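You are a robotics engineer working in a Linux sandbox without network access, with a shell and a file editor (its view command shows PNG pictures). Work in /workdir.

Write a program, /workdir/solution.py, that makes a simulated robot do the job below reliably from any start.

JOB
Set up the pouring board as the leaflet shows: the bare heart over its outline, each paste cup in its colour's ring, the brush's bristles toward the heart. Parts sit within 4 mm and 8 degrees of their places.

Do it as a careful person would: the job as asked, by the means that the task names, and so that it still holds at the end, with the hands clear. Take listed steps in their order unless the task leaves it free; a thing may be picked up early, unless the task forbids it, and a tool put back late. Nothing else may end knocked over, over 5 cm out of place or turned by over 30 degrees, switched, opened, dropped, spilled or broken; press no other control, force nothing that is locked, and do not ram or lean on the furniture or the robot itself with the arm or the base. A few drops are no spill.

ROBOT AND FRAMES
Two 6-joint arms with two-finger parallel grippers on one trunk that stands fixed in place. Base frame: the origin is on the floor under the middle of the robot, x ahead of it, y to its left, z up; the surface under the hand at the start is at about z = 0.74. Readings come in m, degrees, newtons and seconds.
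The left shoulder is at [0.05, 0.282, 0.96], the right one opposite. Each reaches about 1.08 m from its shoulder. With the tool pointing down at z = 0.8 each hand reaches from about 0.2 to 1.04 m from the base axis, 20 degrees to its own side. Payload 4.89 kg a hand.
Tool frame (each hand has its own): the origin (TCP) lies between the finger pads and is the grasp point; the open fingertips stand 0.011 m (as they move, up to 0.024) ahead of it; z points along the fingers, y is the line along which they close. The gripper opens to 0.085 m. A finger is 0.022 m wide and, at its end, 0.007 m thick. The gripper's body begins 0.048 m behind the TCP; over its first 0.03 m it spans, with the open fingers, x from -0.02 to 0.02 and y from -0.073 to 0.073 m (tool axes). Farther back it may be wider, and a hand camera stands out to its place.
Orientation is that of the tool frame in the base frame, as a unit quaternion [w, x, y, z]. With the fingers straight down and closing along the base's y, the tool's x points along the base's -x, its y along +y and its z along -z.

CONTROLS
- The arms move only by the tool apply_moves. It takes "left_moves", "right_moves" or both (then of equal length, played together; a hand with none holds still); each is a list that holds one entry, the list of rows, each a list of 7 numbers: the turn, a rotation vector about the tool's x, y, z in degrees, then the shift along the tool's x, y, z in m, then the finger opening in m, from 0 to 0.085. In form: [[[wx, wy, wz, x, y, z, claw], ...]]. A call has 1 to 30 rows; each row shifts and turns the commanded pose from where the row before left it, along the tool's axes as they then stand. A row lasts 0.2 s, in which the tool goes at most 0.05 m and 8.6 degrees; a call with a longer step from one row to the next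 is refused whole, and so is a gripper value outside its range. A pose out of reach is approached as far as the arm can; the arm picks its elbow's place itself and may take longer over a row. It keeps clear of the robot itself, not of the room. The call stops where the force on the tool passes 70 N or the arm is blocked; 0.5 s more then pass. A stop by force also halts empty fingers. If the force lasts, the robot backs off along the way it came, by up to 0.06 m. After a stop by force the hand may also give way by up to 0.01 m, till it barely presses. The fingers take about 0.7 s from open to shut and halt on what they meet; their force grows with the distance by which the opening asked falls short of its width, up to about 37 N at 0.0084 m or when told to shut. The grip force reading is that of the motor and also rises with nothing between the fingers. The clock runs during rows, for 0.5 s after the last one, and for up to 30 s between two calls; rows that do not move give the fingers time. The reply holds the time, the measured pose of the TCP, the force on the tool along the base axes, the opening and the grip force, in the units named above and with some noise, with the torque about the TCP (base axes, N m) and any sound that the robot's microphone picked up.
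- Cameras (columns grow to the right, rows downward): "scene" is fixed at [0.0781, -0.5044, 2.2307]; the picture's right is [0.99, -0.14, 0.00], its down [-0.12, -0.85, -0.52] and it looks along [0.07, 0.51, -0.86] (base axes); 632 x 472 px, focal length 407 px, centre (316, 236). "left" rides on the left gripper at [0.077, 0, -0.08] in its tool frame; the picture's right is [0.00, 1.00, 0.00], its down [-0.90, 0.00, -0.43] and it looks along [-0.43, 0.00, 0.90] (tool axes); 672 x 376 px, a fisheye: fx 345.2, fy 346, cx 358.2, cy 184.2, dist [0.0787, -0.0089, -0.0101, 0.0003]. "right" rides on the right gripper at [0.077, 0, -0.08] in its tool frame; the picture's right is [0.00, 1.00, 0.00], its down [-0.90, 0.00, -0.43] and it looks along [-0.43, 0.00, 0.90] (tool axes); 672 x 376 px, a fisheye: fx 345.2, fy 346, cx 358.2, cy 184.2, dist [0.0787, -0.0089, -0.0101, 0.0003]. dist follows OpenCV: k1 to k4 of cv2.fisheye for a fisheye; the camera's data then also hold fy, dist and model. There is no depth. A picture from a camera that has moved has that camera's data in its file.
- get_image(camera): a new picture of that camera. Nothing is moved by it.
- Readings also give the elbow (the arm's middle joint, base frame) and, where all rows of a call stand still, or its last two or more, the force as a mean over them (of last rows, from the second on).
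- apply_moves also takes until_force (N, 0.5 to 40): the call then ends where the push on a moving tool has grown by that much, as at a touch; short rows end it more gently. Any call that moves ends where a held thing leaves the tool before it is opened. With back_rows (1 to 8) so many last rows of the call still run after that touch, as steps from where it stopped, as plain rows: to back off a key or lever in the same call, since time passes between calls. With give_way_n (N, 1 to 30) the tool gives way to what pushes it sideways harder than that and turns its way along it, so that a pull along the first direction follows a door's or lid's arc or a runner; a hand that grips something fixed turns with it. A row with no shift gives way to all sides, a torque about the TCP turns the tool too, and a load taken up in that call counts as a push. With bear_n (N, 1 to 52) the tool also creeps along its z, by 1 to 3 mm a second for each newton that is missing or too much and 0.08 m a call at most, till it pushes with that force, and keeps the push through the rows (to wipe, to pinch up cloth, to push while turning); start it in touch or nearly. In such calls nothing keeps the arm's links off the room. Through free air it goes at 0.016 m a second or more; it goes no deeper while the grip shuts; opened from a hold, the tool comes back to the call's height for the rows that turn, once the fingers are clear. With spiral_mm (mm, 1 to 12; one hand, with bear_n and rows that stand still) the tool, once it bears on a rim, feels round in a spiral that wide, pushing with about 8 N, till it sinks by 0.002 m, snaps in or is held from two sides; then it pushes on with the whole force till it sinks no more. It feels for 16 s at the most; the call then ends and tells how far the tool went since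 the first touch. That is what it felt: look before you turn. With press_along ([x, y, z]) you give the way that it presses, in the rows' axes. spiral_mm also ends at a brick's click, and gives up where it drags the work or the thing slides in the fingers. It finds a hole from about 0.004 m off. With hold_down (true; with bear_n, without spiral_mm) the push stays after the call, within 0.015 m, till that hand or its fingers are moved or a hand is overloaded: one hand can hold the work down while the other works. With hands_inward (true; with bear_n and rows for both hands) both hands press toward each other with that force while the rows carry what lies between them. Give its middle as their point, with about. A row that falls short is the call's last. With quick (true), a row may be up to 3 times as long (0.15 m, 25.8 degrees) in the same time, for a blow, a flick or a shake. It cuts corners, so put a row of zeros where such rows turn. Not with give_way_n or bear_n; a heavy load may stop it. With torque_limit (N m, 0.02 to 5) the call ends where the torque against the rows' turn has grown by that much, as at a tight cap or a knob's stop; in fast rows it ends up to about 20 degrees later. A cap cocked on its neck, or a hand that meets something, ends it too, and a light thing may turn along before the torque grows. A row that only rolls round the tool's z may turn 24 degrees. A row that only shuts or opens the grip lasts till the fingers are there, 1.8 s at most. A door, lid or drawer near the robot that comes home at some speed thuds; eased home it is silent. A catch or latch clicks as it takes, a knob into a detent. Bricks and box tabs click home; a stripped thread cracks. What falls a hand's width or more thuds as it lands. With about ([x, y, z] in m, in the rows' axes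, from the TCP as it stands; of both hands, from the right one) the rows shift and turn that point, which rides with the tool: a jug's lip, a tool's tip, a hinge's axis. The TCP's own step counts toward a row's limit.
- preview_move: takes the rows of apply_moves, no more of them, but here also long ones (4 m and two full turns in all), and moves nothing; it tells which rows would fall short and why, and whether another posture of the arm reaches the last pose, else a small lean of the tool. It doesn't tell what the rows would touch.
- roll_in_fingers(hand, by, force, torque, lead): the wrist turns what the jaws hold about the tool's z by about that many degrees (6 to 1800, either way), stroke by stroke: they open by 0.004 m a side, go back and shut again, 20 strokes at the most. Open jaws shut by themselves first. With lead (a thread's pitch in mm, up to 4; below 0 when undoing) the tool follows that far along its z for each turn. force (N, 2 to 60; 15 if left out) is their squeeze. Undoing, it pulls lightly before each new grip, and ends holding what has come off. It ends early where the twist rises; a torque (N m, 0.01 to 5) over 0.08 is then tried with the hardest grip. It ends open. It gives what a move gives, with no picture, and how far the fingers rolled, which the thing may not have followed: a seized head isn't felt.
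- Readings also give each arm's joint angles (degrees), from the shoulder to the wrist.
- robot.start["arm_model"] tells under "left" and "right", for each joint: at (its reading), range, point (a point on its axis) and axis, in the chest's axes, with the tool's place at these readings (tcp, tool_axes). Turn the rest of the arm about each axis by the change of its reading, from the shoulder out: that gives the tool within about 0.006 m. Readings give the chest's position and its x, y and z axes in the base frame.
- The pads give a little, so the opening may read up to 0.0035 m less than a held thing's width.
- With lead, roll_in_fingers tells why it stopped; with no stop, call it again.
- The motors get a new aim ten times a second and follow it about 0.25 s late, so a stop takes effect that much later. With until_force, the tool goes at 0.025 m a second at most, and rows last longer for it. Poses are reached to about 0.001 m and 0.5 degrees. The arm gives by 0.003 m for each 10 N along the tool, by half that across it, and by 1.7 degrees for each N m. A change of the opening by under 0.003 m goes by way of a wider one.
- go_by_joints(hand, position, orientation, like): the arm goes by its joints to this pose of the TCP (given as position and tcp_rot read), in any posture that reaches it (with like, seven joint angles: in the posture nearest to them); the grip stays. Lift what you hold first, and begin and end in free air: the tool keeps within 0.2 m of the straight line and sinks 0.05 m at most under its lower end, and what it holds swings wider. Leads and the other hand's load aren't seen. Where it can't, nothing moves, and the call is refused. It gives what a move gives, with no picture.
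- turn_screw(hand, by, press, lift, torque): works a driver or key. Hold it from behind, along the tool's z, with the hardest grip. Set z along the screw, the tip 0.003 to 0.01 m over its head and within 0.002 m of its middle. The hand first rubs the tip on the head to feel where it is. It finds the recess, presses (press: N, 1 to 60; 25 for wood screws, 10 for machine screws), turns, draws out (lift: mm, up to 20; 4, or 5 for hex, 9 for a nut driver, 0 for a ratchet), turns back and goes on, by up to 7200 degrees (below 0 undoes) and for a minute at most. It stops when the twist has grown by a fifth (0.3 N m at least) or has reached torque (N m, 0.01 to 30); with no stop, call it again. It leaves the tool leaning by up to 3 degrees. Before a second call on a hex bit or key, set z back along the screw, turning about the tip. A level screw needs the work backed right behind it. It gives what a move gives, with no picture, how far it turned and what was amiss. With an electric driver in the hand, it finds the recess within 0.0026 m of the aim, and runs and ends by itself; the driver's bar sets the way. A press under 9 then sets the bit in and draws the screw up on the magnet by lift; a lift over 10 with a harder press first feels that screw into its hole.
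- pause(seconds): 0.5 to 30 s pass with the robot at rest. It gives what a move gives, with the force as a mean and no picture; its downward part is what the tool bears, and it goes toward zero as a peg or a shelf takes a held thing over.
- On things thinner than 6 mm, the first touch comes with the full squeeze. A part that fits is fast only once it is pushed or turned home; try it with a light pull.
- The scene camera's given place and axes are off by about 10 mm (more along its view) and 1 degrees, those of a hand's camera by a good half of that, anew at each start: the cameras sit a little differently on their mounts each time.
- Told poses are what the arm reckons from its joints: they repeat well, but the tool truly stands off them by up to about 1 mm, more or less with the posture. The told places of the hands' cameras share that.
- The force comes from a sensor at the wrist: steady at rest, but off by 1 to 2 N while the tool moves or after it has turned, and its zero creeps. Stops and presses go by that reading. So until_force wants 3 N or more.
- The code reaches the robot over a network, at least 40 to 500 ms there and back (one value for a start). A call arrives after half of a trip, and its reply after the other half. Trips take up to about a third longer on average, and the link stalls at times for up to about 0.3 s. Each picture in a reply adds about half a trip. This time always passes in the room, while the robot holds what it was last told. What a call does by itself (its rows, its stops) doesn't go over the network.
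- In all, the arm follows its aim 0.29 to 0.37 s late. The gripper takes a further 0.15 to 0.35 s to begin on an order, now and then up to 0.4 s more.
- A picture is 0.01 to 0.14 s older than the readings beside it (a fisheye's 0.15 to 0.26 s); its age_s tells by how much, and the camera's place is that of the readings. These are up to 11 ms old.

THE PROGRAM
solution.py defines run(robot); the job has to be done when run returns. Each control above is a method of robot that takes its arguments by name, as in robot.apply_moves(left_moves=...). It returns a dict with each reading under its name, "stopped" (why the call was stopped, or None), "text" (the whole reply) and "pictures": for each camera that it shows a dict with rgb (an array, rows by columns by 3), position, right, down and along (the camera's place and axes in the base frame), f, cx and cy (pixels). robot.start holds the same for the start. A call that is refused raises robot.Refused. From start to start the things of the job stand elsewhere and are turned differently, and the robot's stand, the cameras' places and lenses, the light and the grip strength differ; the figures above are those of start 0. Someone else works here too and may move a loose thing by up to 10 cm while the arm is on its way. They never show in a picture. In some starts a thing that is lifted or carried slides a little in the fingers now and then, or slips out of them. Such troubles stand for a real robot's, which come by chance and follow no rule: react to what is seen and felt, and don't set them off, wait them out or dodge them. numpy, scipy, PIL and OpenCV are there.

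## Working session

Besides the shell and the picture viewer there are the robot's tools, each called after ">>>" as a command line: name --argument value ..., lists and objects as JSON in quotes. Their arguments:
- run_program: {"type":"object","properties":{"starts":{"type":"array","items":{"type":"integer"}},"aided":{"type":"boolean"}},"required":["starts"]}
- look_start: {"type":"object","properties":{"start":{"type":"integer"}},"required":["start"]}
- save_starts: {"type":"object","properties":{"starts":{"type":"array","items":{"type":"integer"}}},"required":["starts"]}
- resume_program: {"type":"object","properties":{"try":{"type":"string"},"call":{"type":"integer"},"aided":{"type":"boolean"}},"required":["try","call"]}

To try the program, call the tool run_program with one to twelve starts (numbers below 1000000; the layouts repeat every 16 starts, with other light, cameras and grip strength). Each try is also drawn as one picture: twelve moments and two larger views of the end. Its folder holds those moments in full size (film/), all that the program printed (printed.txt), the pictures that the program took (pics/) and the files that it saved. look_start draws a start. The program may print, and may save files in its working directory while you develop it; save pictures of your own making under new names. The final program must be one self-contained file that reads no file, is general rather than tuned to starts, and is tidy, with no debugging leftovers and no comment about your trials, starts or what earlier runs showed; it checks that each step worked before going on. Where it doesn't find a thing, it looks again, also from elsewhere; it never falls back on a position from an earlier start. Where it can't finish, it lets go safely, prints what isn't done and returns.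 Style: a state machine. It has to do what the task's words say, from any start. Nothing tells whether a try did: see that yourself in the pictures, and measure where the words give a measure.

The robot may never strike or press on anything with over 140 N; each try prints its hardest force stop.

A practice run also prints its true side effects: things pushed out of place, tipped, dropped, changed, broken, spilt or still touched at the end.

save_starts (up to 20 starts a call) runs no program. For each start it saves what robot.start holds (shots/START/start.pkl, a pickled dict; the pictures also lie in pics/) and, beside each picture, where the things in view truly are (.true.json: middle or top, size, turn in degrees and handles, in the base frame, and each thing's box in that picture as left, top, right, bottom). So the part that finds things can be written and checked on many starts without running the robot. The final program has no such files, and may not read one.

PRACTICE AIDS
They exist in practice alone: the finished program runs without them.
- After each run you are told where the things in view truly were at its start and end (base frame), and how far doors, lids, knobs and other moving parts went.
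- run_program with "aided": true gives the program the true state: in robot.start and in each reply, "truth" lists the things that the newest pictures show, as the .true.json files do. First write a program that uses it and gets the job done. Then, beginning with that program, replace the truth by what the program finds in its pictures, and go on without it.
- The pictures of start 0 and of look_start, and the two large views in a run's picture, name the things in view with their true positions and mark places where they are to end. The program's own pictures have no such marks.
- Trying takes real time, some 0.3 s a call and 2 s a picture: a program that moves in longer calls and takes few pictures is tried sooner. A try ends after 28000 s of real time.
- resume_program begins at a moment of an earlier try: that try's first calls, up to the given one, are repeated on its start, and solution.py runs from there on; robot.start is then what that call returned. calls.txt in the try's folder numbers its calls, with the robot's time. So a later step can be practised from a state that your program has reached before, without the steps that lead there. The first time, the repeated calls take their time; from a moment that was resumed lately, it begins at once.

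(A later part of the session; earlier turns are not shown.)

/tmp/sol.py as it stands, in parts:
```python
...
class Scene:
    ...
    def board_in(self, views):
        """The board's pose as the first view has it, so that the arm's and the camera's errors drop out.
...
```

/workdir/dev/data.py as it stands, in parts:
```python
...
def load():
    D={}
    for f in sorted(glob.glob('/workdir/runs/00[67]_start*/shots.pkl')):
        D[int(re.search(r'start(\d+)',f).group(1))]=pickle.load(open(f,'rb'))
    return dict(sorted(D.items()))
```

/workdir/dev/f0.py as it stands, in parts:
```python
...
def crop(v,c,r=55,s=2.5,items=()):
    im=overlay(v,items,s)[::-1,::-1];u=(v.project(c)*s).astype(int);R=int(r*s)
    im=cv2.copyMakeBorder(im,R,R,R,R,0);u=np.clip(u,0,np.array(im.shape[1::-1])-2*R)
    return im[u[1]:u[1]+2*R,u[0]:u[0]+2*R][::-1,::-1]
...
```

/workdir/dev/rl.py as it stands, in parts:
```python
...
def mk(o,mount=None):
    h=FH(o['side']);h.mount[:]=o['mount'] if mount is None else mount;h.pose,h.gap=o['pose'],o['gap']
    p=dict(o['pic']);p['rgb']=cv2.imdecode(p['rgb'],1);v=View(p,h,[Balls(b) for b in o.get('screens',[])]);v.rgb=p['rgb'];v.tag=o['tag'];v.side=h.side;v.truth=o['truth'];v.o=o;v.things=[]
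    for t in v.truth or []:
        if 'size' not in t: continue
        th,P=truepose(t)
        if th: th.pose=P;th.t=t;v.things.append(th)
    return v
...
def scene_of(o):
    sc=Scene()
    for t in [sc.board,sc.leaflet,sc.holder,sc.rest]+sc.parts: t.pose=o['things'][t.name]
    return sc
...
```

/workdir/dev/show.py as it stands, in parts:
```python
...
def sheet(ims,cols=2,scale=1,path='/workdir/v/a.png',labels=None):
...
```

```bash
cd /workdir; cat src/00_head.py src/10_geometry.py src/20_arm.py src/30_view.py
```

```text
"""Set up the pouring board in the leaflet's order.

Four riser cups go over the discs, the heart onto the risers, the paste cups and the dropper into
their rings, the brush onto its rests and the stir stick into its slot.

Things are found in the hand cameras by their shapes and colours.  Each grasp and each path is
checked against the arm's reach and against what was seen on the table.  Lengths are in metres and
angles in radians unless a name says otherwise; a pose is a 4 x 4 matrix in the base frame.
"""
from collections import Counter
from contextlib import suppress
from dataclasses import dataclass, field
from enum import Enum, auto
from itertools import chain, product

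import cv2
import numpy as np
from scipy.spatial.distance import cdist
from scipy.spatial.transform import Rotation

DEG = np.pi / 180
UP = np.array([0.0, 0.0, 1.0])
TABLE_Z = 0.74
OPEN = 0.085


class Trouble(Exception):
    """A step did not go as meant; the state machine decides how to go on."""


class OutOfReach(Trouble):
    """An arm could not get to a pose, though it met nothing."""


# ---------------------------------------------------------------------------------------------
# Poses
# ---------------------------------------------------------------------------------------------

def shift(x=0.0, y=0.0, z=0.0):
    pose = np.eye(4)
    pose[:3, 3] = x, y, z
    return pose


def turn(x=0.0, y=0.0, z=0.0):
    """The pose of a rotation vector."""
    pose = np.eye(4)
    pose[:3, :3] = Rotation.from_rotvec([x, y, z]).as_matrix()
    return pose


def level(x, y, z, yaw=0.0):
    return shift(x, y, z) @ turn(z=yaw)


def pointing(point, heading=0.0, lean=0.0):
    """A tool pose with the fingers down, swung forward by lean; heading 0 has the camera behind."""
    return level(*point, heading) @ turn(y=-lean) @ np.diag([-1.0, 1.0, -1.0, 1.0])


def raised(pose, height):
    return shift(z=height) @ pose


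def inverse(pose):
    return np.linalg.inv(pose)


def transform(pose, points):
    return np.asarray(points) @ pose[:3, :3].T + pose[:3, 3]


def unit(vectors):
    return vectors / (np.linalg.norm(vectors, axis=-1, keepdims=True) + 1e-12)


def wrap(angle):
    return (angle + np.pi) % (2 * np.pi) - np.pi


def yaw_of(pose):
    return np.arctan2(pose[1, 0], pose[0, 0])


def apart(a, b):
    """The level distance between two poses."""
    return float(np.linalg.norm(a[:2, 3] - b[:2, 3]))


def rotvec(matrix):
    return Rotation.from_matrix(matrix[..., :3, :3]).as_rotvec()


def close(a, b, distance, angle):
    change = inverse(a) @ b
    return np.linalg.norm(change[:3, 3]) < distance and np.linalg.norm(rotvec(change)) < angle


def between(start, end, step=0.04, swing=7 * DEG, long_way=False, eased=False):
    """Poses on the straight line from start to end; the turn about the vertical is kept apart."""
    _, _, twist, scalar = Rotation.from_matrix(end[:3, :3] @ start[:3, :3].T).as_quat()
    yaw = wrap(2 * np.arctan2(twist, scalar))
    if long_way:
        yaw -= np.copysign(2 * np.pi, yaw)
    tilt = rotvec(start[:3, :3].T @ turn(z=-yaw)[:3, :3] @ end[:3, :3])
    travel = end[:3, 3] - start[:3, 3]
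    count = int(max(np.linalg.norm(travel) / step, (abs(yaw) + np.linalg.norm(tilt)) / swing)) + 1
    part = np.arange(1, count + 1)[:, None] / count
    if eased:
        part = (1 - np.cos(np.pi * part)) / 2
    poses = np.tile(np.eye(4), (count, 1, 1))
    poses[:, :3, :3] = (Rotation.from_rotvec(part * yaw * UP).as_matrix() @ start[:3, :3]
                        @ Rotation.from_rotvec(part * tilt).as_matrix())
    poses[:, :3, 3] = start[:3, 3] + part * travel
    return poses


# ---------------------------------------------------------------------------------------------
# The arm's reach and bulk
# ---------------------------------------------------------------------------------------------

SHOULDER = np.array([0.06, 0.42, 0.96])
UPPER_ARM, FOREARM, UPPER_ASIDE, WRIST_ASIDE, WRIST_LINK, HAND_LENGTH = 0.425, 0.392, 0.138, 0.134, 0.1, 0.242
TRUNK_GAP = 0.12
JOINT_RANGE = np.array([[-165, 165], [-90, 108], [12, 150], [-61, 268], [9, 165], [-170, 170]]) * DEG


def solve_arm(side, poses):
    """Joint angles for tool poses, whether each is within reach, and balls that cover the links.

    The right arm is the mirror image of the left one.
    """
    mirror = np.array([1.0, 1.0 if side == "left" else -1.0, 1.0])
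    tool_x, tool_z, tcp = (poses[:, :3, k] * mirror for k in (0, 2, 3))
    centre = tcp - HAND_LENGTH * tool_z
    offset = centre - SHOULDER
    radius = np.maximum(np.hypot(offset[:, 0], offset[:, 1]), 1.5 * WRIST_ASIDE)
    q1 = -np.arctan2(offset[:, 1], offset[:, 0]) - np.arcsin(WRIST_ASIDE / radius)
    ahead = np.stack([np.cos(q1), -np.sin(q1), 0 * q1], 1)
    aside = np.cross(UP, ahead)
    q5 = np.arccos(np.clip(-(tool_z * aside).sum(1), -1, 1))
    pitch = np.arctan2((tool_z * ahead).sum(1), -tool_z[:, 2])
    link = np.cos(pitch)[:, None] * ahead + np.sin(pitch)[:, None] * UP
    forearm_end = centre - WRIST_LINK * link + WRIST_ASIDE * aside
    out, up = ((forearm_end - SHOULDER) * ahead).sum(1), forearm_end[:, 2] - SHOULDER[2]
    bend = (out ** 2 + up ** 2 - UPPER_ARM ** 2 - FOREARM ** 2) / (2 * UPPER_ARM * FOREARM)
    q3 = np.arccos(np.clip(bend, -1, 1))
    q2 = np.arctan2(out, up) - np.arctan2(FOREARM * np.sin(q3), UPPER_ARM + FOREARM * np.cos(q3))
    q4 = wrap(pitch + q2 + q3 - 100 * DEG) + 100 * DEG
    q6 = np.arctan2((tool_x * np.cross(tool_z, link)).sum(1), -(tool_x * link).sum(1))
    joints = np.stack([q1, q2, q3, q4, q5, q6], 1)
    reached = ((joints > JOINT_RANGE[:, 0]) & (joints < JOINT_RANGE[:, 1])).all(1)
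    reached &= radius > 0.25

    elbow = SHOULDER + UPPER_ARM * (np.sin(q2)[:, None] * ahead + np.cos(q2)[:, None] * UP)
    centres = [forearm_end + part * (elbow - forearm_end) for part in (0, 0.12, 0.25, 0.4, 0.6)]
    centres += [forearm_end + across * aside for across in (0.025, -0.045, -0.09)]
    centres += [centre - back * link for back in (0.125, 0.09, 0.045, 0)] + [centre - 0.025 * tool_z]
    reached &= np.linalg.norm(np.stack(centres)[..., :2], axis=-1).min(0) > TRUNK_GAP
    upper = [SHOULDER + part * (elbow - SHOULDER) - UPPER_ASIDE * aside for part in (0.5, 0.75, 1)]
    upper += [elbow + 0.1 * (forearm_end - elbow)]
    radii = np.tile([[0.047]] * len(centres) + [[0.1]] * len(upper), (len(poses), 1, 1))
    balls = np.concatenate([np.stack(centres + upper, 1) * mirror, radii], 2)
    return joints, reached, balls


def fingertip(gap):
    """How far the fingertips stand ahead of the TCP at this opening."""
    return float(np.interp(gap, [0, 0.02, 0.04, 0.06, 0.075, 0.085],
                           [0.0245, 0.0242, 0.0226, 0.0192, 0.0148, 0.011]))


def gripper_balls(gap):
    """Balls (x, y, z, radius) in the tool frame that cover the gripper and its camera."""
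    half, tip = gap / 2, fingertip(gap)
    joint = np.array([half + 0.025, tip - 0.048])
    knuckle = np.array([0.0555 + 0.1 * gap, -0.061 - 0.28 * gap])
    finger = [(x, half + 0.004, tip - 0.0035, 0.004) for x in (-0.008, 0, 0.008)]
    for x in (-1, 1):
        finger += [(x * 0.0055, half + 0.0065, tip - back, 0.0068) for back in (0.012, 0.022, 0.032)]
        finger += [(x * 0.009, half + 0.01, tip - 0.043, 0.008)]
        finger += [(x * 0.007, *(joint + part * (knuckle - joint)), 0.008)
                   for part in (0, 0.33, 0.67, 1)]
    finger += [(0, 0.017, -0.064, 0.017), (0, 0.024, -0.085, 0.021)]
    body = [(0, 0, -back, 0.041) for back in (0.125, 0.15, 0.175, 0.2)]
    body += [(0.083, 0, -0.098, 0.022), (0.052, 0, -0.112, 0.012), (-0.04, 0, -0.1, 0.027)]
    return np.vstack([finger, np.array(finger) * [1, -1, 1, 1], body])


# ---------------------------------------------------------------------------------------------
# Solids to keep clear of
# ---------------------------------------------------------------------------------------------

class Convex:
    """The space behind some planes, each given by a point and its outward normal."""

    def __init__(self, pose, planes, centre=(0, 0, 0), extent=np.inf):
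        points, normals = (np.array(column, float) for column in zip(*planes))
        self.normals = unit(normals) @ pose[:3, :3].T
        self.offsets = (transform(pose, points) * self.normals).sum(1)
        self.centre, self.extent = transform(pose, centre), extent

    def distance(self, points):
        return (points @ self.normals.T - self.offsets).max(-1)


class Cone:
    """A cut cone along the z axis of a pose, between two heights."""

    def __init__(self, pose, x, y, heights, radii):
        self.centre, self.axes = transform(pose, (x, y, np.mean(heights))), pose[:3, :3]
        self.half = (heights[1] - heights[0]) / 2
        self.radii = radii
        self.extent = np.hypot(self.half, max(radii))

    def distance(self, points):
        offset = (points - self.centre) @ self.axes
        radius = np.interp(offset[..., 2], (-self.half, self.half), self.radii)
        beside = np.hypot(offset[..., 0], offset[..., 1]) - radius
        beyond = abs(offset[..., 2]) - self.half
        return (np.hypot(np.maximum(beside, 0), np.maximum(beyond, 0))
                + np.minimum(np.maximum(beside, beyond), 0))


class Balls:
    """The space that some balls fill."""

    def __init__(self, balls):
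        self.balls, self.centre = balls, balls[:, :3].mean(0)
        self.extent = (np.linalg.norm(balls[:, :3] - self.centre, axis=1) + balls[:, 3]).max()

    def distance(self, points):
        return (cdist(points, self.balls[:, :3]) - self.balls[:, 3]).min(1)


def slab(height):
    return Convex(np.eye(4), [((0, 0, height), UP)])


def box(pose, low, high):
    planes = [(high, axis) for axis in np.eye(3)] + [(low, -axis) for axis in np.eye(3)]
    return Convex(pose, planes, np.add(low, high) / 2, np.linalg.norm(np.subtract(high, low)) / 2)


def clearance(balls, solids, limit=0.04):
    """For each set of balls (sets x balls x 4) the least gap to the solids, up to a limit."""
    points, radii = balls[..., :3].reshape(-1, 3), balls[..., 3].ravel()
    gaps = np.full(len(points), limit)
    for solid in solids:
        reach = solid.extent + radii + limit
        near = np.flatnonzero(((points - solid.centre) ** 2).sum(1) < reach ** 2)
        gaps[near] = np.minimum(gaps[near], solid.distance(points[near]) - radii[near])
    return gaps.reshape(balls.shape[:2]).min(1)


def point_balls(points):
    """Points, or sets of points, as sets of balls without size."""
    return np.pad(points.reshape(len(points), -1, 3), ((0, 0), (0, 0), (0, 1)))


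def room(point, solids):
    return clearance(point_balls(point[None]), solids)[0]


def in_sight(eye, points, solids):
    """Which points have none of the solids between them and the eye."""
    parts = 1 - np.geomspace(0.02, 0.9, 40)
    return clearance(point_balls(eye + parts[None, :, None] * (points - eye)[:, None]), solids, 0.001) > 0


def placed_balls(poses, balls):
    """Balls given in a frame, at each pose of that frame."""
    centres = balls[:, :3] @ poses[:, :3, :3].transpose(0, 2, 1) + poses[:, None, :3, 3]
    return np.concatenate([centres, np.broadcast_to(balls[:, 3:], (len(poses), len(balls), 1))], 2)




# ---------------------------------------------------------------------------------------------
# Pictures
# ---------------------------------------------------------------------------------------------

def nudge(values):
    """The pose of a shift followed by a rotation vector."""
    return shift(*values[:3]) @ turn(*values[3:])


def colour_channels(rgb):
    """Lightness, red less blue and red less green, balanced so that the table is (1, 0, 0)."""
    image = cv2.GaussianBlur(rgb.astype(np.float32), (0, 0), 0.7)
    pixels = image[::4, ::4].reshape(-1, 3)
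    high, low = pixels.max(1), pixels.min(1)
    plain = pixels[(low > 0.66 * high) & (low > np.percentile(low, 40))]
    image /= np.median(plain, axis=0) if len(plain) > 100 else np.percentile(high, 70)
    light = image.mean(2)
    around = cv2.GaussianBlur(light, (0, 0), 4) + 0.15
    tints = [cv2.GaussianBlur(image[..., 0] - image[..., k], (0, 0), 0.6) / around for k in (2, 1)]
    return np.dstack([light, *tints])


class View:
    """A picture of a hand's fisheye camera, with the hand as it stood; screens are solids then in its way."""

    def __init__(self, picture, hand, screens=()):
        self.mount, self.screens = hand.mount, screens
        self.told = shift(*picture["position"])
        axes = np.array([picture["right"], picture["down"], picture["along"]]).T
        self.told[:3, :3] = Rotation.from_matrix(axes).as_matrix()
        self.focal = np.array([picture["f"], picture["fy"]])
        self.centre = np.array([picture["cx"], picture["cy"]])
        self.lens = np.append(picture["dist"][::-1], 1.0)
        self.channels = colour_channels(picture["rgb"])
        self.lowest = picture["rgb"].min(2)
        self.free = self.beside_balls(placed_balls(hand.pose[None], gripper_balls(hand.gap))[0])

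    @property
    def pose(self):
        return self.told @ nudge(self.mount)

    @property
    def eye(self):
        return self.pose[:3, 3]

    def project(self, points):
        pose = self.pose
        local = (points - pose[:3, 3]) @ pose[:3, :3]
        radius = np.hypot(local[..., 0], local[..., 1]) + 1e-12
        angle = np.minimum(np.arctan2(radius, local[..., 2]), 1.2)
        scale = angle * np.polyval(self.lens, angle ** 2) / radius
        return local[..., :2] * scale[..., None] * self.focal + self.centre

    def beside_balls(self, balls):
        """Ones where the picture is not covered by the balls."""
        free = np.ones(self.channels.shape[:2], np.float32)
        ranges = np.linalg.norm(balls[:, :3] - self.eye, axis=1)
        ahead = (balls[:, :3] - self.eye) @ self.pose[:3, 2] > np.maximum(balls[:, 3], 0.3 * ranges)
        for ball, distance in zip(balls[ahead], ranges[ahead]):
            radius = 1.1 * self.focal[0] * np.arcsin(ball[3] / distance) + 3
            cv2.circle(free, self.project(ball[:3]).round().astype(int).tolist(), int(radius), 0, -1)
        return free

    @staticmethod
    def sample(image, pixels):
        """The image at an array of pixels with two leading axes; zero outside."""
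        return cv2.remap(image, pixels.astype(np.float32), None, cv2.INTER_LINEAR)

    def shows(self, pixels):
        return self.sample(self.free, pixels) > 0.99

    def burnt_out(self, lines):
        """Which lines of pixels are plain white from end to end."""
        return (self.sample(self.lowest, lines) > 246).mean(1) > 0.9

    def unhidden(self, points, solids):
        return in_sight(self.eye, points, [*solids, *self.screens])

    def sees(self, point, solids=()):
        return bool(self.shows(self.project(point[None, None])).all() and self.unhidden(point[None], solids).all())

    def slant(self, point):
        """How poor a look the camera has at a point: far off, off its axis or from low down."""
        ray = point - self.eye
        return np.linalg.norm(ray) * (3 - unit(ray) @ self.pose[:3, 2] + unit(ray)[2])
```

```bash
cd /workdir; cat src/45_scene.py; cat dev/g4.py dev/g5.py dev/spy.py dev/drop2.py
```

```text
# ---------------------------------------------------------------------------------------------
# What is known of the table
# ---------------------------------------------------------------------------------------------

class Clutter:
    """Whatever else lies about: cells that every view shows coloured or dark, taken as low posts."""
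    CORNER, CELL, SHAPE, TOP = np.array([0.1, -0.8]), 0.008, (150, 220), TABLE_Z + 0.026
    centre, extent = np.zeros(3), np.inf

    def __init__(self, views, solids):
        cells = np.moveaxis(np.indices(self.SHAPE), 0, -1) * self.CELL + self.CORNER
        places = np.dstack([cells, np.full(self.SHAPE, TABLE_Z + 0.008)])
        seen, plain = np.zeros((2, *self.SHAPE), bool)
        for view in views:
            pixels = view.project(places)
            light, *tints = np.moveaxis(view.sample(view.channels, pixels), -1, 0)
            seen |= view.shows(pixels)
            plain |= view.shows(pixels) & (np.hypot(*tints) < 0.15) & (light > 0.35)
        known = clearance(point_balls(places.reshape(-1, 3)), solids) < 0.03
        taken = (seen & ~plain & ~known.reshape(self.SHAPE)).astype(np.uint8)
        taken = cv2.morphologyEx(taken, cv2.MORPH_OPEN, np.ones((2, 2), np.uint8))
        self.room = (cv2.distanceTransform(1 - taken, cv2.DIST_L2, 5) - 1.5) * self.CELL
        self.bare = cells[plain & (self.room > 0.05)]

    def distance(self, points):
        cells = np.clip((points[:, :2] - self.CORNER) / self.CELL + 0.5, 0, np.array(self.SHAPE) - 1)
        return np.hypot(np.maximum(self.room[tuple(cells.astype(int).T)], 0),
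                        np.maximum(points[:, 2] - self.TOP, 0))


class Scene:
    """The things of the job; parts are listed in the leaflet's order."""

    def __init__(self):
        self.board, self.leaflet = Board("board"), Leaflet("leaflet")
        self.holder, self.rest = Holder("brush holder"), Rest("heart's rest")
        self.risers = [Riser(f"riser cup {number}") for number in (1, 2, 3, 4)]
        self.heart = Heart("heart", [self.rest, *self.risers])
        self.cups = [PasteCup(colour) for colour in ("silver", "gold", "red")]
        self.dropper, self.tools = Dropper("dropper"), [Brush("brush"), Stick("stir stick")]
        self.parts = [*self.risers, self.heart, *self.cups, self.dropper, *self.tools]
        self.clutter = None

    @property
    def mapped(self):
        return self.clutter is not None

    def solids(self, *but):
        """The solids of the things whose places are known, but for those named."""
        things = [self.board, self.leaflet, self.holder, self.rest, *self.parts]
        return [solid for thing in things if thing.pose is not None and thing not in but
                for solid in thing.solids()]

    def obstacles(self, *but):
        return [slab(TABLE_Z), *filter(None, [self.clutter]), *self.solids(*but)]

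    def missing(self):
        """The things to look for, the plainest to see first."""
        things = [self.heart, self.holder, *self.cups[::-1], self.dropper, *self.risers, *self.tools]
        return [thing for thing in things if thing.pose is None]

    def forget(self, part):
        """Take a part as lost; if it was in the holder, that may have been moved with all on it."""
        on_holder = [tool for tool in self.tools if tool.pose is not None and self.holder.pose is not None
                     and apart(tool.pose, self.holder.pose @ tool.IN_HOLDER) < 0.005]
        for thing in [self.holder, *on_holder] if part in on_holder else [part]:
            thing.pose = None
        part.seat = None

    def berths(self, thing):
        """The free places made for a part, where it is looked for first."""
        berths = [self.board.pose @ seat for seat in thing.seats] if thing in self.parts and self.mapped else []
        if thing in self.tools and self.holder.pose is not None:
            berths.append(self.holder.pose @ thing.IN_HOLDER)
        return [berth for berth in berths if thing.has_room(berth, self.solids(thing, self.board, self.holder))]

    def locate(self, thing, views, least_seen=0.3):
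        """Give the thing the pose that the views agree on best; of several views, two must see it."""
        solids, best, found = self.solids(thing), 0.1, None
        sights = [track([view], thing, berth, solids=solids) for berth, view in product(self.berths(thing), views)]
        for on_board in (False, True) if self.mapped else (False,):
            for resting in thing.restings(on_board):
                sights += [sight for sight in discover(views, thing, resting, solids)
                           if self.board.carries(sight.pose) == on_board and thing.has_room(sight.pose, solids)]
        for guess in [sight.pose for sight in sights if sight.sure]:
            agreed = [view for view in views if view.sees(transform(guess, thing.mark[0]))
                      and track([view], thing, guess, 0.006, 2 * DEG, solids).sure]
            if len(agreed) >= min(2, len(views)):
                joint = fit(agreed, thing, guess, shift(*guess[:3, 3]), thing.slack(guess)[1], solids)
                score = (joint.support - 0.45) * len(agreed)
                if joint.seen > least_seen and score > best:
                    best, thing.pose, found = score, joint.pose, (agreed, joint)
        if found and self.mapped and thing.tumbles and found[1].support < 0.8:
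            self.confirm(thing, found[0][-3:], thing.pose, found[1].support)

    def leads(self, part, views, last_seen):
        """The poses at which the views show something like the part after a fall, the likeliest first."""
        contrast, solids = (*part.mark[2][:3], 2.5), self.solids(part)
        known = self.solids(part, self.board) + self.board.fittings()
        places, sights = [], []
        striking = spots(views, contrast, TABLE_Z + part.girth + np.arange(4) * 0.014, min(part.mark[1], 0.012))
        for place in sorted(striking, key=lambda place: apart(shift(*place), last_seen) // 0.12):
            free = room(place, solids) > 0.2 * part.girth and room(place * (1, 1, 0), [self.clutter]) > 0.01
            if free and len(places) < 8 and all(np.linalg.norm(place - other) > part.girth for other in places):
                clear = sorted((view for view in views if view.sees(place, solids)), key=lambda view: view.slant(place))
                if sum(stands_out(view, place, contrast, known) for view in clear) > 1:
                    places.append(place)
                    sights.append(rummage(clear[:3], part, place, solids))
        return [sight.pose for sight in sorted(sights, key=lambda sight: -sight.support)
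                if sight.support > 0.4 and part.could_rest(sight.pose, [slab(TABLE_Z), *solids])]

    def confirm(self, part, views, guess, rival=0.56):
        """Give a fallen part its pose, if the views show it near the guess with more support than a rival."""
        solids = self.solids(part)
        sight = rummage(views, part, (guess @ part.middle)[:3, 3], solids, guess)
        if sight.unanimous and sight.support > rival + 0.04 and part.could_rest(sight.pose, [slab(TABLE_Z), *solids]):
            part.pose = sight.pose

    def complete(self, views):
        """Look for the missing things in the views; return whether all are known now."""
        missing = self.missing()
        for thing in missing if len(views) > 1 else []:
            self.locate(thing, views)
            if thing is self.heart and thing.pose is not None and abs(thing.pose - thing.resting)[2, 3] < 0.002:
                if self.rest.pose is None or apart(self.rest.pose, thing.pose) > 0.03:
                    self.rest.pose = thing.pose @ Rest.UNDER_HEART
        if self.holder in missing and all(tool.pose is None for tool in self.tools if tool in missing):
            self.holder.pose = None
        if not self.mapped and not self.missing():
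            self.clutter = Clutter(views, self.solids())
        return not self.missing()

    def board_in(self, views):
        """The board's pose as the first view has it, so that the arm's and the camera's errors drop out.

        The other views are shifted so as to agree with it.
        """
        board, solids = self.board, self.solids(self.board)
        sights = [fit([view], board, board.pose, board.pose, (0.002, 0.002, 0, 0, 0, 0.003), solids) for view in views]
        poses = [sight.pose if sight.support > 0.55 and sight.seen > 0.08 else board.pose for sight in sights]
        for view, pose in zip(views, poses):
            view.told = poses[0] @ inverse(pose) @ view.told
        return poses[0]

    def judge(self, part, views, seat):
        """Look for a part where it was left, and note whether it sits in that seat; return whether it was seen."""
        board = self.board_in(views)
        sight = track(views, part, part.pose, 0.008, 4 * DEG, self.solids(part))
        if not sight.unanimous and not part.stays(sight, part.pose):
            return False
        part.pose = sight.pose
        part.seat = seat if seat is not None and part.sits(part.pose, board @ seat) else None
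        return True

    def next_choices(self):
        """The (part, seat) pairs open in the first step of the leaflet that is not done, nearest first."""
        waiting = [part for part in self.parts if part.seat is None]
        parts = [part for part in waiting if part.seats is waiting[0].seats]
        pairs = [(part, seat) for part in parts for seat in part.seats
                 if not any(seat is other.seat for other in self.parts)]
        return sorted(pairs, key=lambda pair: apart(pair[0].pose, self.board.pose @ pair[1]))

    def stops(self, part):
        """Poses at which the part can be put down on its way."""
        if part is self.heart:
            poses = [self.rest.pose @ inverse(Rest.UNDER_HEART) @ turn(z=yaw * DEG) for yaw in (0, 25, -25, 50, -50)]
            return [pose for pose in poses if part.has_room(pose, self.solids(part))]
        places = np.pad(self.clutter.bare, ((0, 0), (0, 1)))
        places = places[clearance(point_balls(places + TABLE_Z * UP), self.solids(part), 0.1) > 0.08]
        chosen = []
        while len(places) and len(chosen) < 8:
            chosen.append(places[np.linalg.norm(places[:, :2] - (0.6, -0.05), axis=1).argmin()])
            places = places[np.linalg.norm(places - chosen[-1], axis=1) > 0.07]
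        upright = ([self.holder.pose @ part.IN_HOLDER] if part in self.tools
                   else [shift(*place) @ part.resting for place in chosen])
        return upright + [level(*place, yaw * DEG) @ part.lying for place in chosen[:4] for yaw in range(0, 360, 45)]
# collect stick aim pairs
from f0 import *
import os
out=[]
for d in sorted(glob.glob('/workdir/runs/0[12]*')):
    r=os.path.basename(d)
    if r<'015' or not os.path.exists(d+'/shots.pkl'): continue
    O=shots(r)
    for a,b in zip(O,O[1:]):
        if a['tag']==b['tag']=='aim stir stick' and a['side']!=b['side'] and np.allclose(a['tool'],a['pose']) and np.allclose(a['tool'],b['tool']):
            t=[t for o in (a,b) for t in o['truth'] or [] if 'stir' in t['name']]
            if t: out.append((r,a,b,t[0]))
pickle.dump(out,open('/tmp/aims.pkl','wb'));print(len(out))
from f0 import *
A=pickle.load(open('/tmp/aims.pkl','rb'));E=[]
exec(sys.argv[1] if len(sys.argv)>1 else '')
t0=time.process_time()
for n,(r,a,b,t) in enumerate(A):
    V=[mk(a),mk(b)];sc=scene_of(a);p=sc.tools[1];sc.board_in(V);row=[]
    true_slide=transform(p.pose,(0,0,0.057))[2]-t['centre'][2]
    for s in ((0,0.012,0.025,0.038) if true_slide<0.004 else (0,)):
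        g=raised(p.pose,s);x=track_held(V,p,g,a['tool']);P=x.pose if x.unanimous else g
        e=(transform(P,(0,0,0.057))-t['centre'])*1000;E.append((s,*e,x.unanimous));row.append((e[2],x))
    if max(abs(e) for e,x in row)>4 or true_slide>0.004: print(n,r,f'slide {true_slide*1000:.0f} tilt {t["tilt"]}',*[f'{e:.0f}({x.support:.2f},{x.least:.2f},{x.seen:.2f})' for e,x in row])
E=np.array(E);print(len(E),'bad',(abs(E[:,3])>4).sum(),'bad s=0',(abs(E[E[:,0]==0,3])>4).sum(),'xy',np.percentile(np.hypot(E[:,1],E[:,2]),[50,90,97]),f'{(time.process_time()-t0)/len(E):.2f}s')
import pickle as _pk,time as _t,traceback as _tb
np.set_printoptions(precision=3,suppress=True,linewidth=200)
class _Spy:
    def __init__(s,r): s.r=r;s.Refused=r.Refused;s.start=r.start;s.calls=0;s.t=0;s.truth=None
    def apply_moves(s,**k):
        x=s.r.apply_moves(**k);s.calls+=1;s.t=x['time_s'];s.last=x
        if x['stopped'] and 'until_force' not in k or 'spiral_mm' in k: _log('   STOP',x['stopped'],x['text'][-250:].replace('\n',' | ') if 'spiral_mm' in k else '')
        if 'sound' in x['text'].lower() or 'thud' in x['text']: _log('   SOUND',[l for l in x['text'].split('\n') if 'sound' in l.lower() or 'thud' in l])
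        return x
    def get_image(s,**k):
        x=s.r.get_image(**k);s.calls+=1;s.truth=x.get('truth');s.pic=x['pictures'][k['camera']];return x
_L=None
def _log(*a): print(*a,file=_L,flush=True)
def _mid(p):
    z={Riser:0.02,PasteCup:0.0285,Dropper:0.049,Stick:0.057}.get(type(p),0);return transform(p.pose,(0,0,z))
def _err(p,truth):
    key={'riser':'riser','heart':'plywood','brush':'dabbing','stir':'stir','dropper':'dropper'}.get(p.name.split()[0],p.name)
    c=[t for t in truth or [] if key in t['name'] and 'size' in t]
    if not c or p.pose is None: return ''
    t=min(c,key=lambda t:np.linalg.norm(t['centre']-_mid(p)))
    return f"err {((_mid(p)-t['centre'])*1000).round(1)} tilt {np.degrees(np.arccos(min(1,p.pose[2,2]))):.1f}/{t['tilt']}"+(f" yaw {wrap(yaw_of(p.pose)-t['yaw']*DEG)/DEG:.1f}" if not isinstance(p,Round) else '')
def run(robot):
    global _L,track,track_held
    _L=open('log.txt','w');spy=_Spy(robot);job=Job(spy);shots=[];state=['']
    look=Hand.look
    def spylook(h,*scr):
        v=look(h,*scr);p=dict(spy.pic);p['rgb']=cv2.imencode('.png',p['rgb'])[1];m=job.move
        shots.append(dict(screens=[s.balls for s in scr],tag=state[0]+' '+(m.part.name if m else ''),side=h.side,pose=h.pose,gap=h.gap,pic=p,truth=spy.truth,call=spy.calls,mount=h.mount.copy(),tool=m and m.hand.pose,things={t.name:t.pose for t in [job.scene.board,job.scene.leaflet,job.scene.holder,job.scene.rest]+job.scene.parts}));return v
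    Hand.look=spylook
    seen=[]
    def wrapt(f):
        def g(v,th,guess,*a,**k):
            x=f(v,th,guess,*a,**k)
            if state[0] in('approach','aim','check','inspect'):
                d=inverse(guess)@x.pose;seen.append(f"{x.support:.2f}{f'({x.least:.2f})' if len(v)>1 else ''}/{x.seen:.2f}/{np.linalg.norm(d[:3,3])*1000:.1f}mm/{np.linalg.norm(rotvec(d))/DEG:.1f}")
            return x
        return g
    track=wrapt(track);track_held=wrapt(track_held)
    bi=job.scene.board_in
    def board_in(*a):
        P=bi(*a);seen.append('B'+str(((P-job.scene.board.pose)[:2,3]*1000).round(1)));return P
    job.scene.board_in=board_in
    def wraps(n):
        f=getattr(job,n)
        def g():
            lost=[p for p in job.scene.parts if p.pose is None and job.scene.mapped];state[0]=n;m=job.move;seen.clear();t0=_t.process_time()
            try: r=f()
            except Exception as e: _log(f'!! {n} c{spy.calls} v{len(shots)}',repr(e),*seen,_err(m.part,spy.truth) if m else '');raise
            m=job.move or m;x=''
            if n=='plan' and job.move: x=f"{m.part.name} {m.hand.side} lean {np.degrees(np.arccos(min(1,-m.take.hover[2,2]))):.0f},{np.degrees(np.arccos(min(1,-m.leave.hover[2,2]))):.0f} cost {m.cost():.1f} {'STOP' if m.seat is None else ''} from {m.part.pose[:3,3]}"
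            if n in('approach','aim','check'): x=_err(m.part,spy.truth)
            if n=='check': x+=f" seat {m.part.seat is not None} off {apart(shift(*_mid(m.part)),m.target)*1000:.1f}"
            if n=='grasp': x=f'gap {m.hand.gap}'
            if n=='calibrate': x=f"{len(job.views)} views {[h.mount*1000 for h in job.hands]}"
            if n=='search': x=f"{len(job.views)} views "+' '.join(f'{p.name} at {p.pose[:3,3]} {_err(p,spy.truth)}' for p in lost if p.pose is not None)
            if n!='carry': _log(f"{'' if n in('plan','search','inspect','recover') else '  '}{n} c{spy.calls} v{len(shots)} t{spy.t:.0f} cpu{_t.process_time()-t0:.0f}",x,*seen)
            return r
        setattr(job,n,g)
    for s in State:
        if s is not State.END: wraps(s.name.lower())
    feel=Hand.feel
    def spyfeel(h,end,*a):
        r=feel(h,end,*a)
        if state[0]=='set_down': seen.append(f"feel {r} {((h.pose-job.move.leave.grasp)[:3,3]*1000).round(1)}")
        return r
    Hand.feel=spyfeel
    try: job.run()
    except Exception: _log(_tb.format_exc());raise
    finally: _pk.dump(shots,open('shots.pkl','wb'))
_rng=np.random.default_rng(int(_t.time()))
_dropped=set();_carry0=Job.carry
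def _key(part): return {'riser':'riser','heart':'plywood','brush':'dabbing','stir':'stir','dropper':'dropper'}.get(part.name.split()[0],part.name)
def _carry(self):
    m=self.move;hand,part=m.hand,m.part
    if part in _dropped or part is self.scene.heart or _rng.uniform()>DROP.get(type(part).__name__,0): 
        _dropped.add(part);return _carry0(self)
    _dropped.add(part)
    legs=self.way_to(hand,raised(m.leave.grasp,part.lift))
    hand.go(legs[0][0],0.8)
    P=between(hand.pose,legs[1][0],0.024,4.2*DEG,legs[1][1],eased=True)[:28];n=max(3,int(len(P)*_rng.uniform(0.3,0.8)))
    rows=[]
    for k,(a,b) in enumerate(zip([hand.pose,*P],P[:n+2])):
        c=inverse(a)@b;rows.append([float(v) for v in (*rotvec(c)/DEG,*c[:3,3],hand.opening if k<n-1 else min(OPEN,m.grip.width+0.02))])
    hand.read(self.robot.apply_moves(**{hand.side+'_moves':[rows]}))
    keep=hand.opening;hand.opening=rows[-1][-1];hand.go(raised(hand.pose,0.03));hand.grip(keep)
    _log('DROP',part.name,'from',(hand.pose@inverse(m.grip.pose))[:3,3])
    return _carry0(self)
Job.carry=_carry
def _skip(f):
    def g(self):
        s=f(self)
        if s is State.FINISH and self.scene.mapped:
            for p in self.scene.parts:
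                if p.pose is None: p.pose=shift(z=0.3);p.seat=np.eye(4);_log('SKIP lost',p.name);return State.PLAN
            if self.scene.next_choices(): p=self.scene.next_choices()[0][0];p.seat=np.eye(4);_log('SKIP stuck',p.name);return State.PLAN
        return s
    return g
Job.plan=_skip(Job.plan);Job.search=_skip(Job.search)
_judge=Scene.judge
Scene.judge=lambda s,p,v,seat: True if p.seat is not None and not any(p.seat is x for x in p.seats) else _judge(s,p,v,seat)
DROP=dict(Riser=0.7,PasteCup=0.4,Dropper=0.3,Brush=0.7,Stick=1)
```

```bash
cd /workdir/dev; cat f0.py; ls /tmp/aims.pkl; python g5.py "Stick.play=((0,0,0.045,0,8*DEG,0),Stick.play[1])"
```

```text
from rl import *
import re
def drops(pat='018*'):
    out=[]
    for d in sorted(glob.glob('/workdir/runs/'+pat)):
        d=os.path.basename(d);O=shots(d);L=[l for l in open(rundir(d)+'/log.txt') if l.startswith('DROP') and ' to ' in l]
        for l in L:
            m=re.match(r'DROP (.*) from \[(.*?)\] to (\[.*?\]) tilt (\d+)',l);n=m[1]
            I=[i for i,o in enumerate(O) if o['tag']=='carry '+n]
            out.append(dict(run=d,name=n,idx=I,centre=np.array(eval(m[3])),tilt=int(m[4]),at=np.array(m[2].split(),float),O=[O[i] for i in I]))
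    return out
import os
def crop(v,c,r=55,s=2.5,items=()):
    im=overlay(v,items,s)[::-1,::-1];u=(v.project(c)*s).astype(int);R=int(r*s)
    im=cv2.copyMakeBorder(im,R,R,R,R,0);u=np.clip(u,0,np.array(im.shape[1::-1])-2*R)
    return im[u[1]:u[1]+2*R,u[0]:u[0]+2*R][::-1,::-1]
if __name__=='__main__':
    D=[d for d in drops() if d['tilt']>5 and 'stick' not in d['name']];ims=[];lab=[]
    for d in D:
        for k in range(3):
            ims.append(crop(mk(d['O'][min(k,len(d['O'])-1)]),d['centre'],55,2));lab.append(f"{d['run'][-3:]} {d['name'][:5]} {d['tilt']}")
    sheet(ims,6,1,labels=lab)
/tmp/aims.pkl
2 015_start65 slide 0 tilt 5 1(0.97,0.93,0.46) 0(0.95,0.91,0.48) 13(0.81,0.75,0.53) 2(0.89,0.83,0.50)
6 015_start67 slide -43 tilt 1 -42(0.69,0.58,0.59) -25(0.79,0.70,0.52) 1(0.96,0.96,0.39) 1(0.95,0.94,0.40)
11 015_start72 slide 0 tilt 2 -9(0.94,0.92,0.53) 24(0.76,0.68,0.57) 20(0.82,0.80,0.56) 22(0.94,0.91,0.55)
16 017_start76 slide -0 tilt 3 0(0.98,0.96,0.45) 0(0.98,0.96,0.45) 0(0.98,0.96,0.44) 11(0.86,0.78,0.40)
25 019_start107 slide -0 tilt 178 1(0.95,0.88,0.55) 1(0.95,0.88,0.55) 25(0.46,0.22,0.68) 1(0.95,0.87,0.55)
30 026_start115 slide 0 tilt 2 2(0.95,0.95,0.34) 2(0.95,0.83,0.36) 1(0.96,0.87,0.34) 52(0.55,0.55,0.30)
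34 026_start119 slide 0 tilt 3 1(0.98,0.98,0.57) 1(0.98,0.98,0.57) 11(0.87,0.77,0.51) 1(0.98,0.97,0.57)
40 026_start124 slide -0 tilt 4 -0(0.98,0.97,0.59) -0(0.99,0.98,0.60) 16(0.69,0.52,0.58) -0(0.99,0.98,0.59)
43 027_start126 slide 35 tilt 9 37(0.70,0.41,0.55)
48 027_start128 slide 0 tilt 5 0(0.97,0.97,0.28) 12(0.97,0.97,0.29) 25(0.65,0.65,0.27) 38(0.64,0.64,0.27)
51 027_start130 slide 26 tilt 15 26(0.48,0.41,0.48)
52 027_start130 slide 24 tilt 22 -10(0.64,0.42,0.68)
57 027_start135 slide 23 tilt 2 10(0.93,0.93,0.64)
58 027_start135 slide 10 tilt 0 -0(0.93,0.92,0.67)
229 bad 19 bad s=0 6 xy [0.936 2.217 4.02 ] 0.08s
```

```bash
cd /workdir/dev; cat rl.py | head -60; cat > g6.py <<'EOF'
from f0 import *
A=pickle.load(open('/tmp/aims.pkl','rb'))
ims=[];lab=[]
for n in map(int,sys.argv[1:]):
    r,a,b,t=A[n];V=[mk(a),mk(b)];sc=scene_of(a);p=sc.tools[1];sc.board_in(V)
    for v in V:
        ims.append(crop(v,np.array(t['centre']),100,1.6,()));lab.append(f'{n} {r[-3:]}')
sheet(ims,4,1,labels=lab)
EOF
python g6.py 11 30 48 57 43 2
```

```text
from pv import *
import glob
def rundir(s): return sorted(glob.glob(f'/workdir/runs/*_start{s}'))[-1] if isinstance(s,int) else '/workdir/runs/'+s
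def shots(s): return pickle.load(open(rundir(s)+'/shots.pkl','rb'))
def mk(o,mount=None):
    h=FH(o['side']);h.mount[:]=o['mount'] if mount is None else mount;h.pose,h.gap=o['pose'],o['gap']
    p=dict(o['pic']);p['rgb']=cv2.imdecode(p['rgb'],1);v=View(p,h,[Balls(b) for b in o.get('screens',[])]);v.rgb=p['rgb'];v.tag=o['tag'];v.side=h.side;v.truth=o['truth'];v.o=o;v.things=[]
    for t in v.truth or []:
        if 'size' not in t: continue
        th,P=truepose(t)
        if th: th.pose=P;th.t=t;v.things.append(th)
    return v
def views(s,idx=None):
    O=shots(s);M={o['side']:o['mount'] for o in O}
    return [mk(O[i],M[O[i]['side']]) for i in (range(len(O)) if idx is None else idx)]
def scene_of(o):
    sc=Scene()
    for t in [sc.board,sc.leaflet,sc.holder,sc.rest]+sc.parts: t.pose=o['things'][t.name]
    return sc
def plain(v): return v.rgb[::-1,::-1,::-1]
if __name__=='__main__':
    s=sys.argv[1];s=int(s) if s.isdigit() else s;idx=list(eval(sys.argv[2]));V=views(s,idx)
    sheet([plain(v) for v in V],int(sys.argv[3]),float(sys.argv[4]),labels=[f'{i} {v.tag} {v.side[0]}' for i,v in zip(idx,V)])
```

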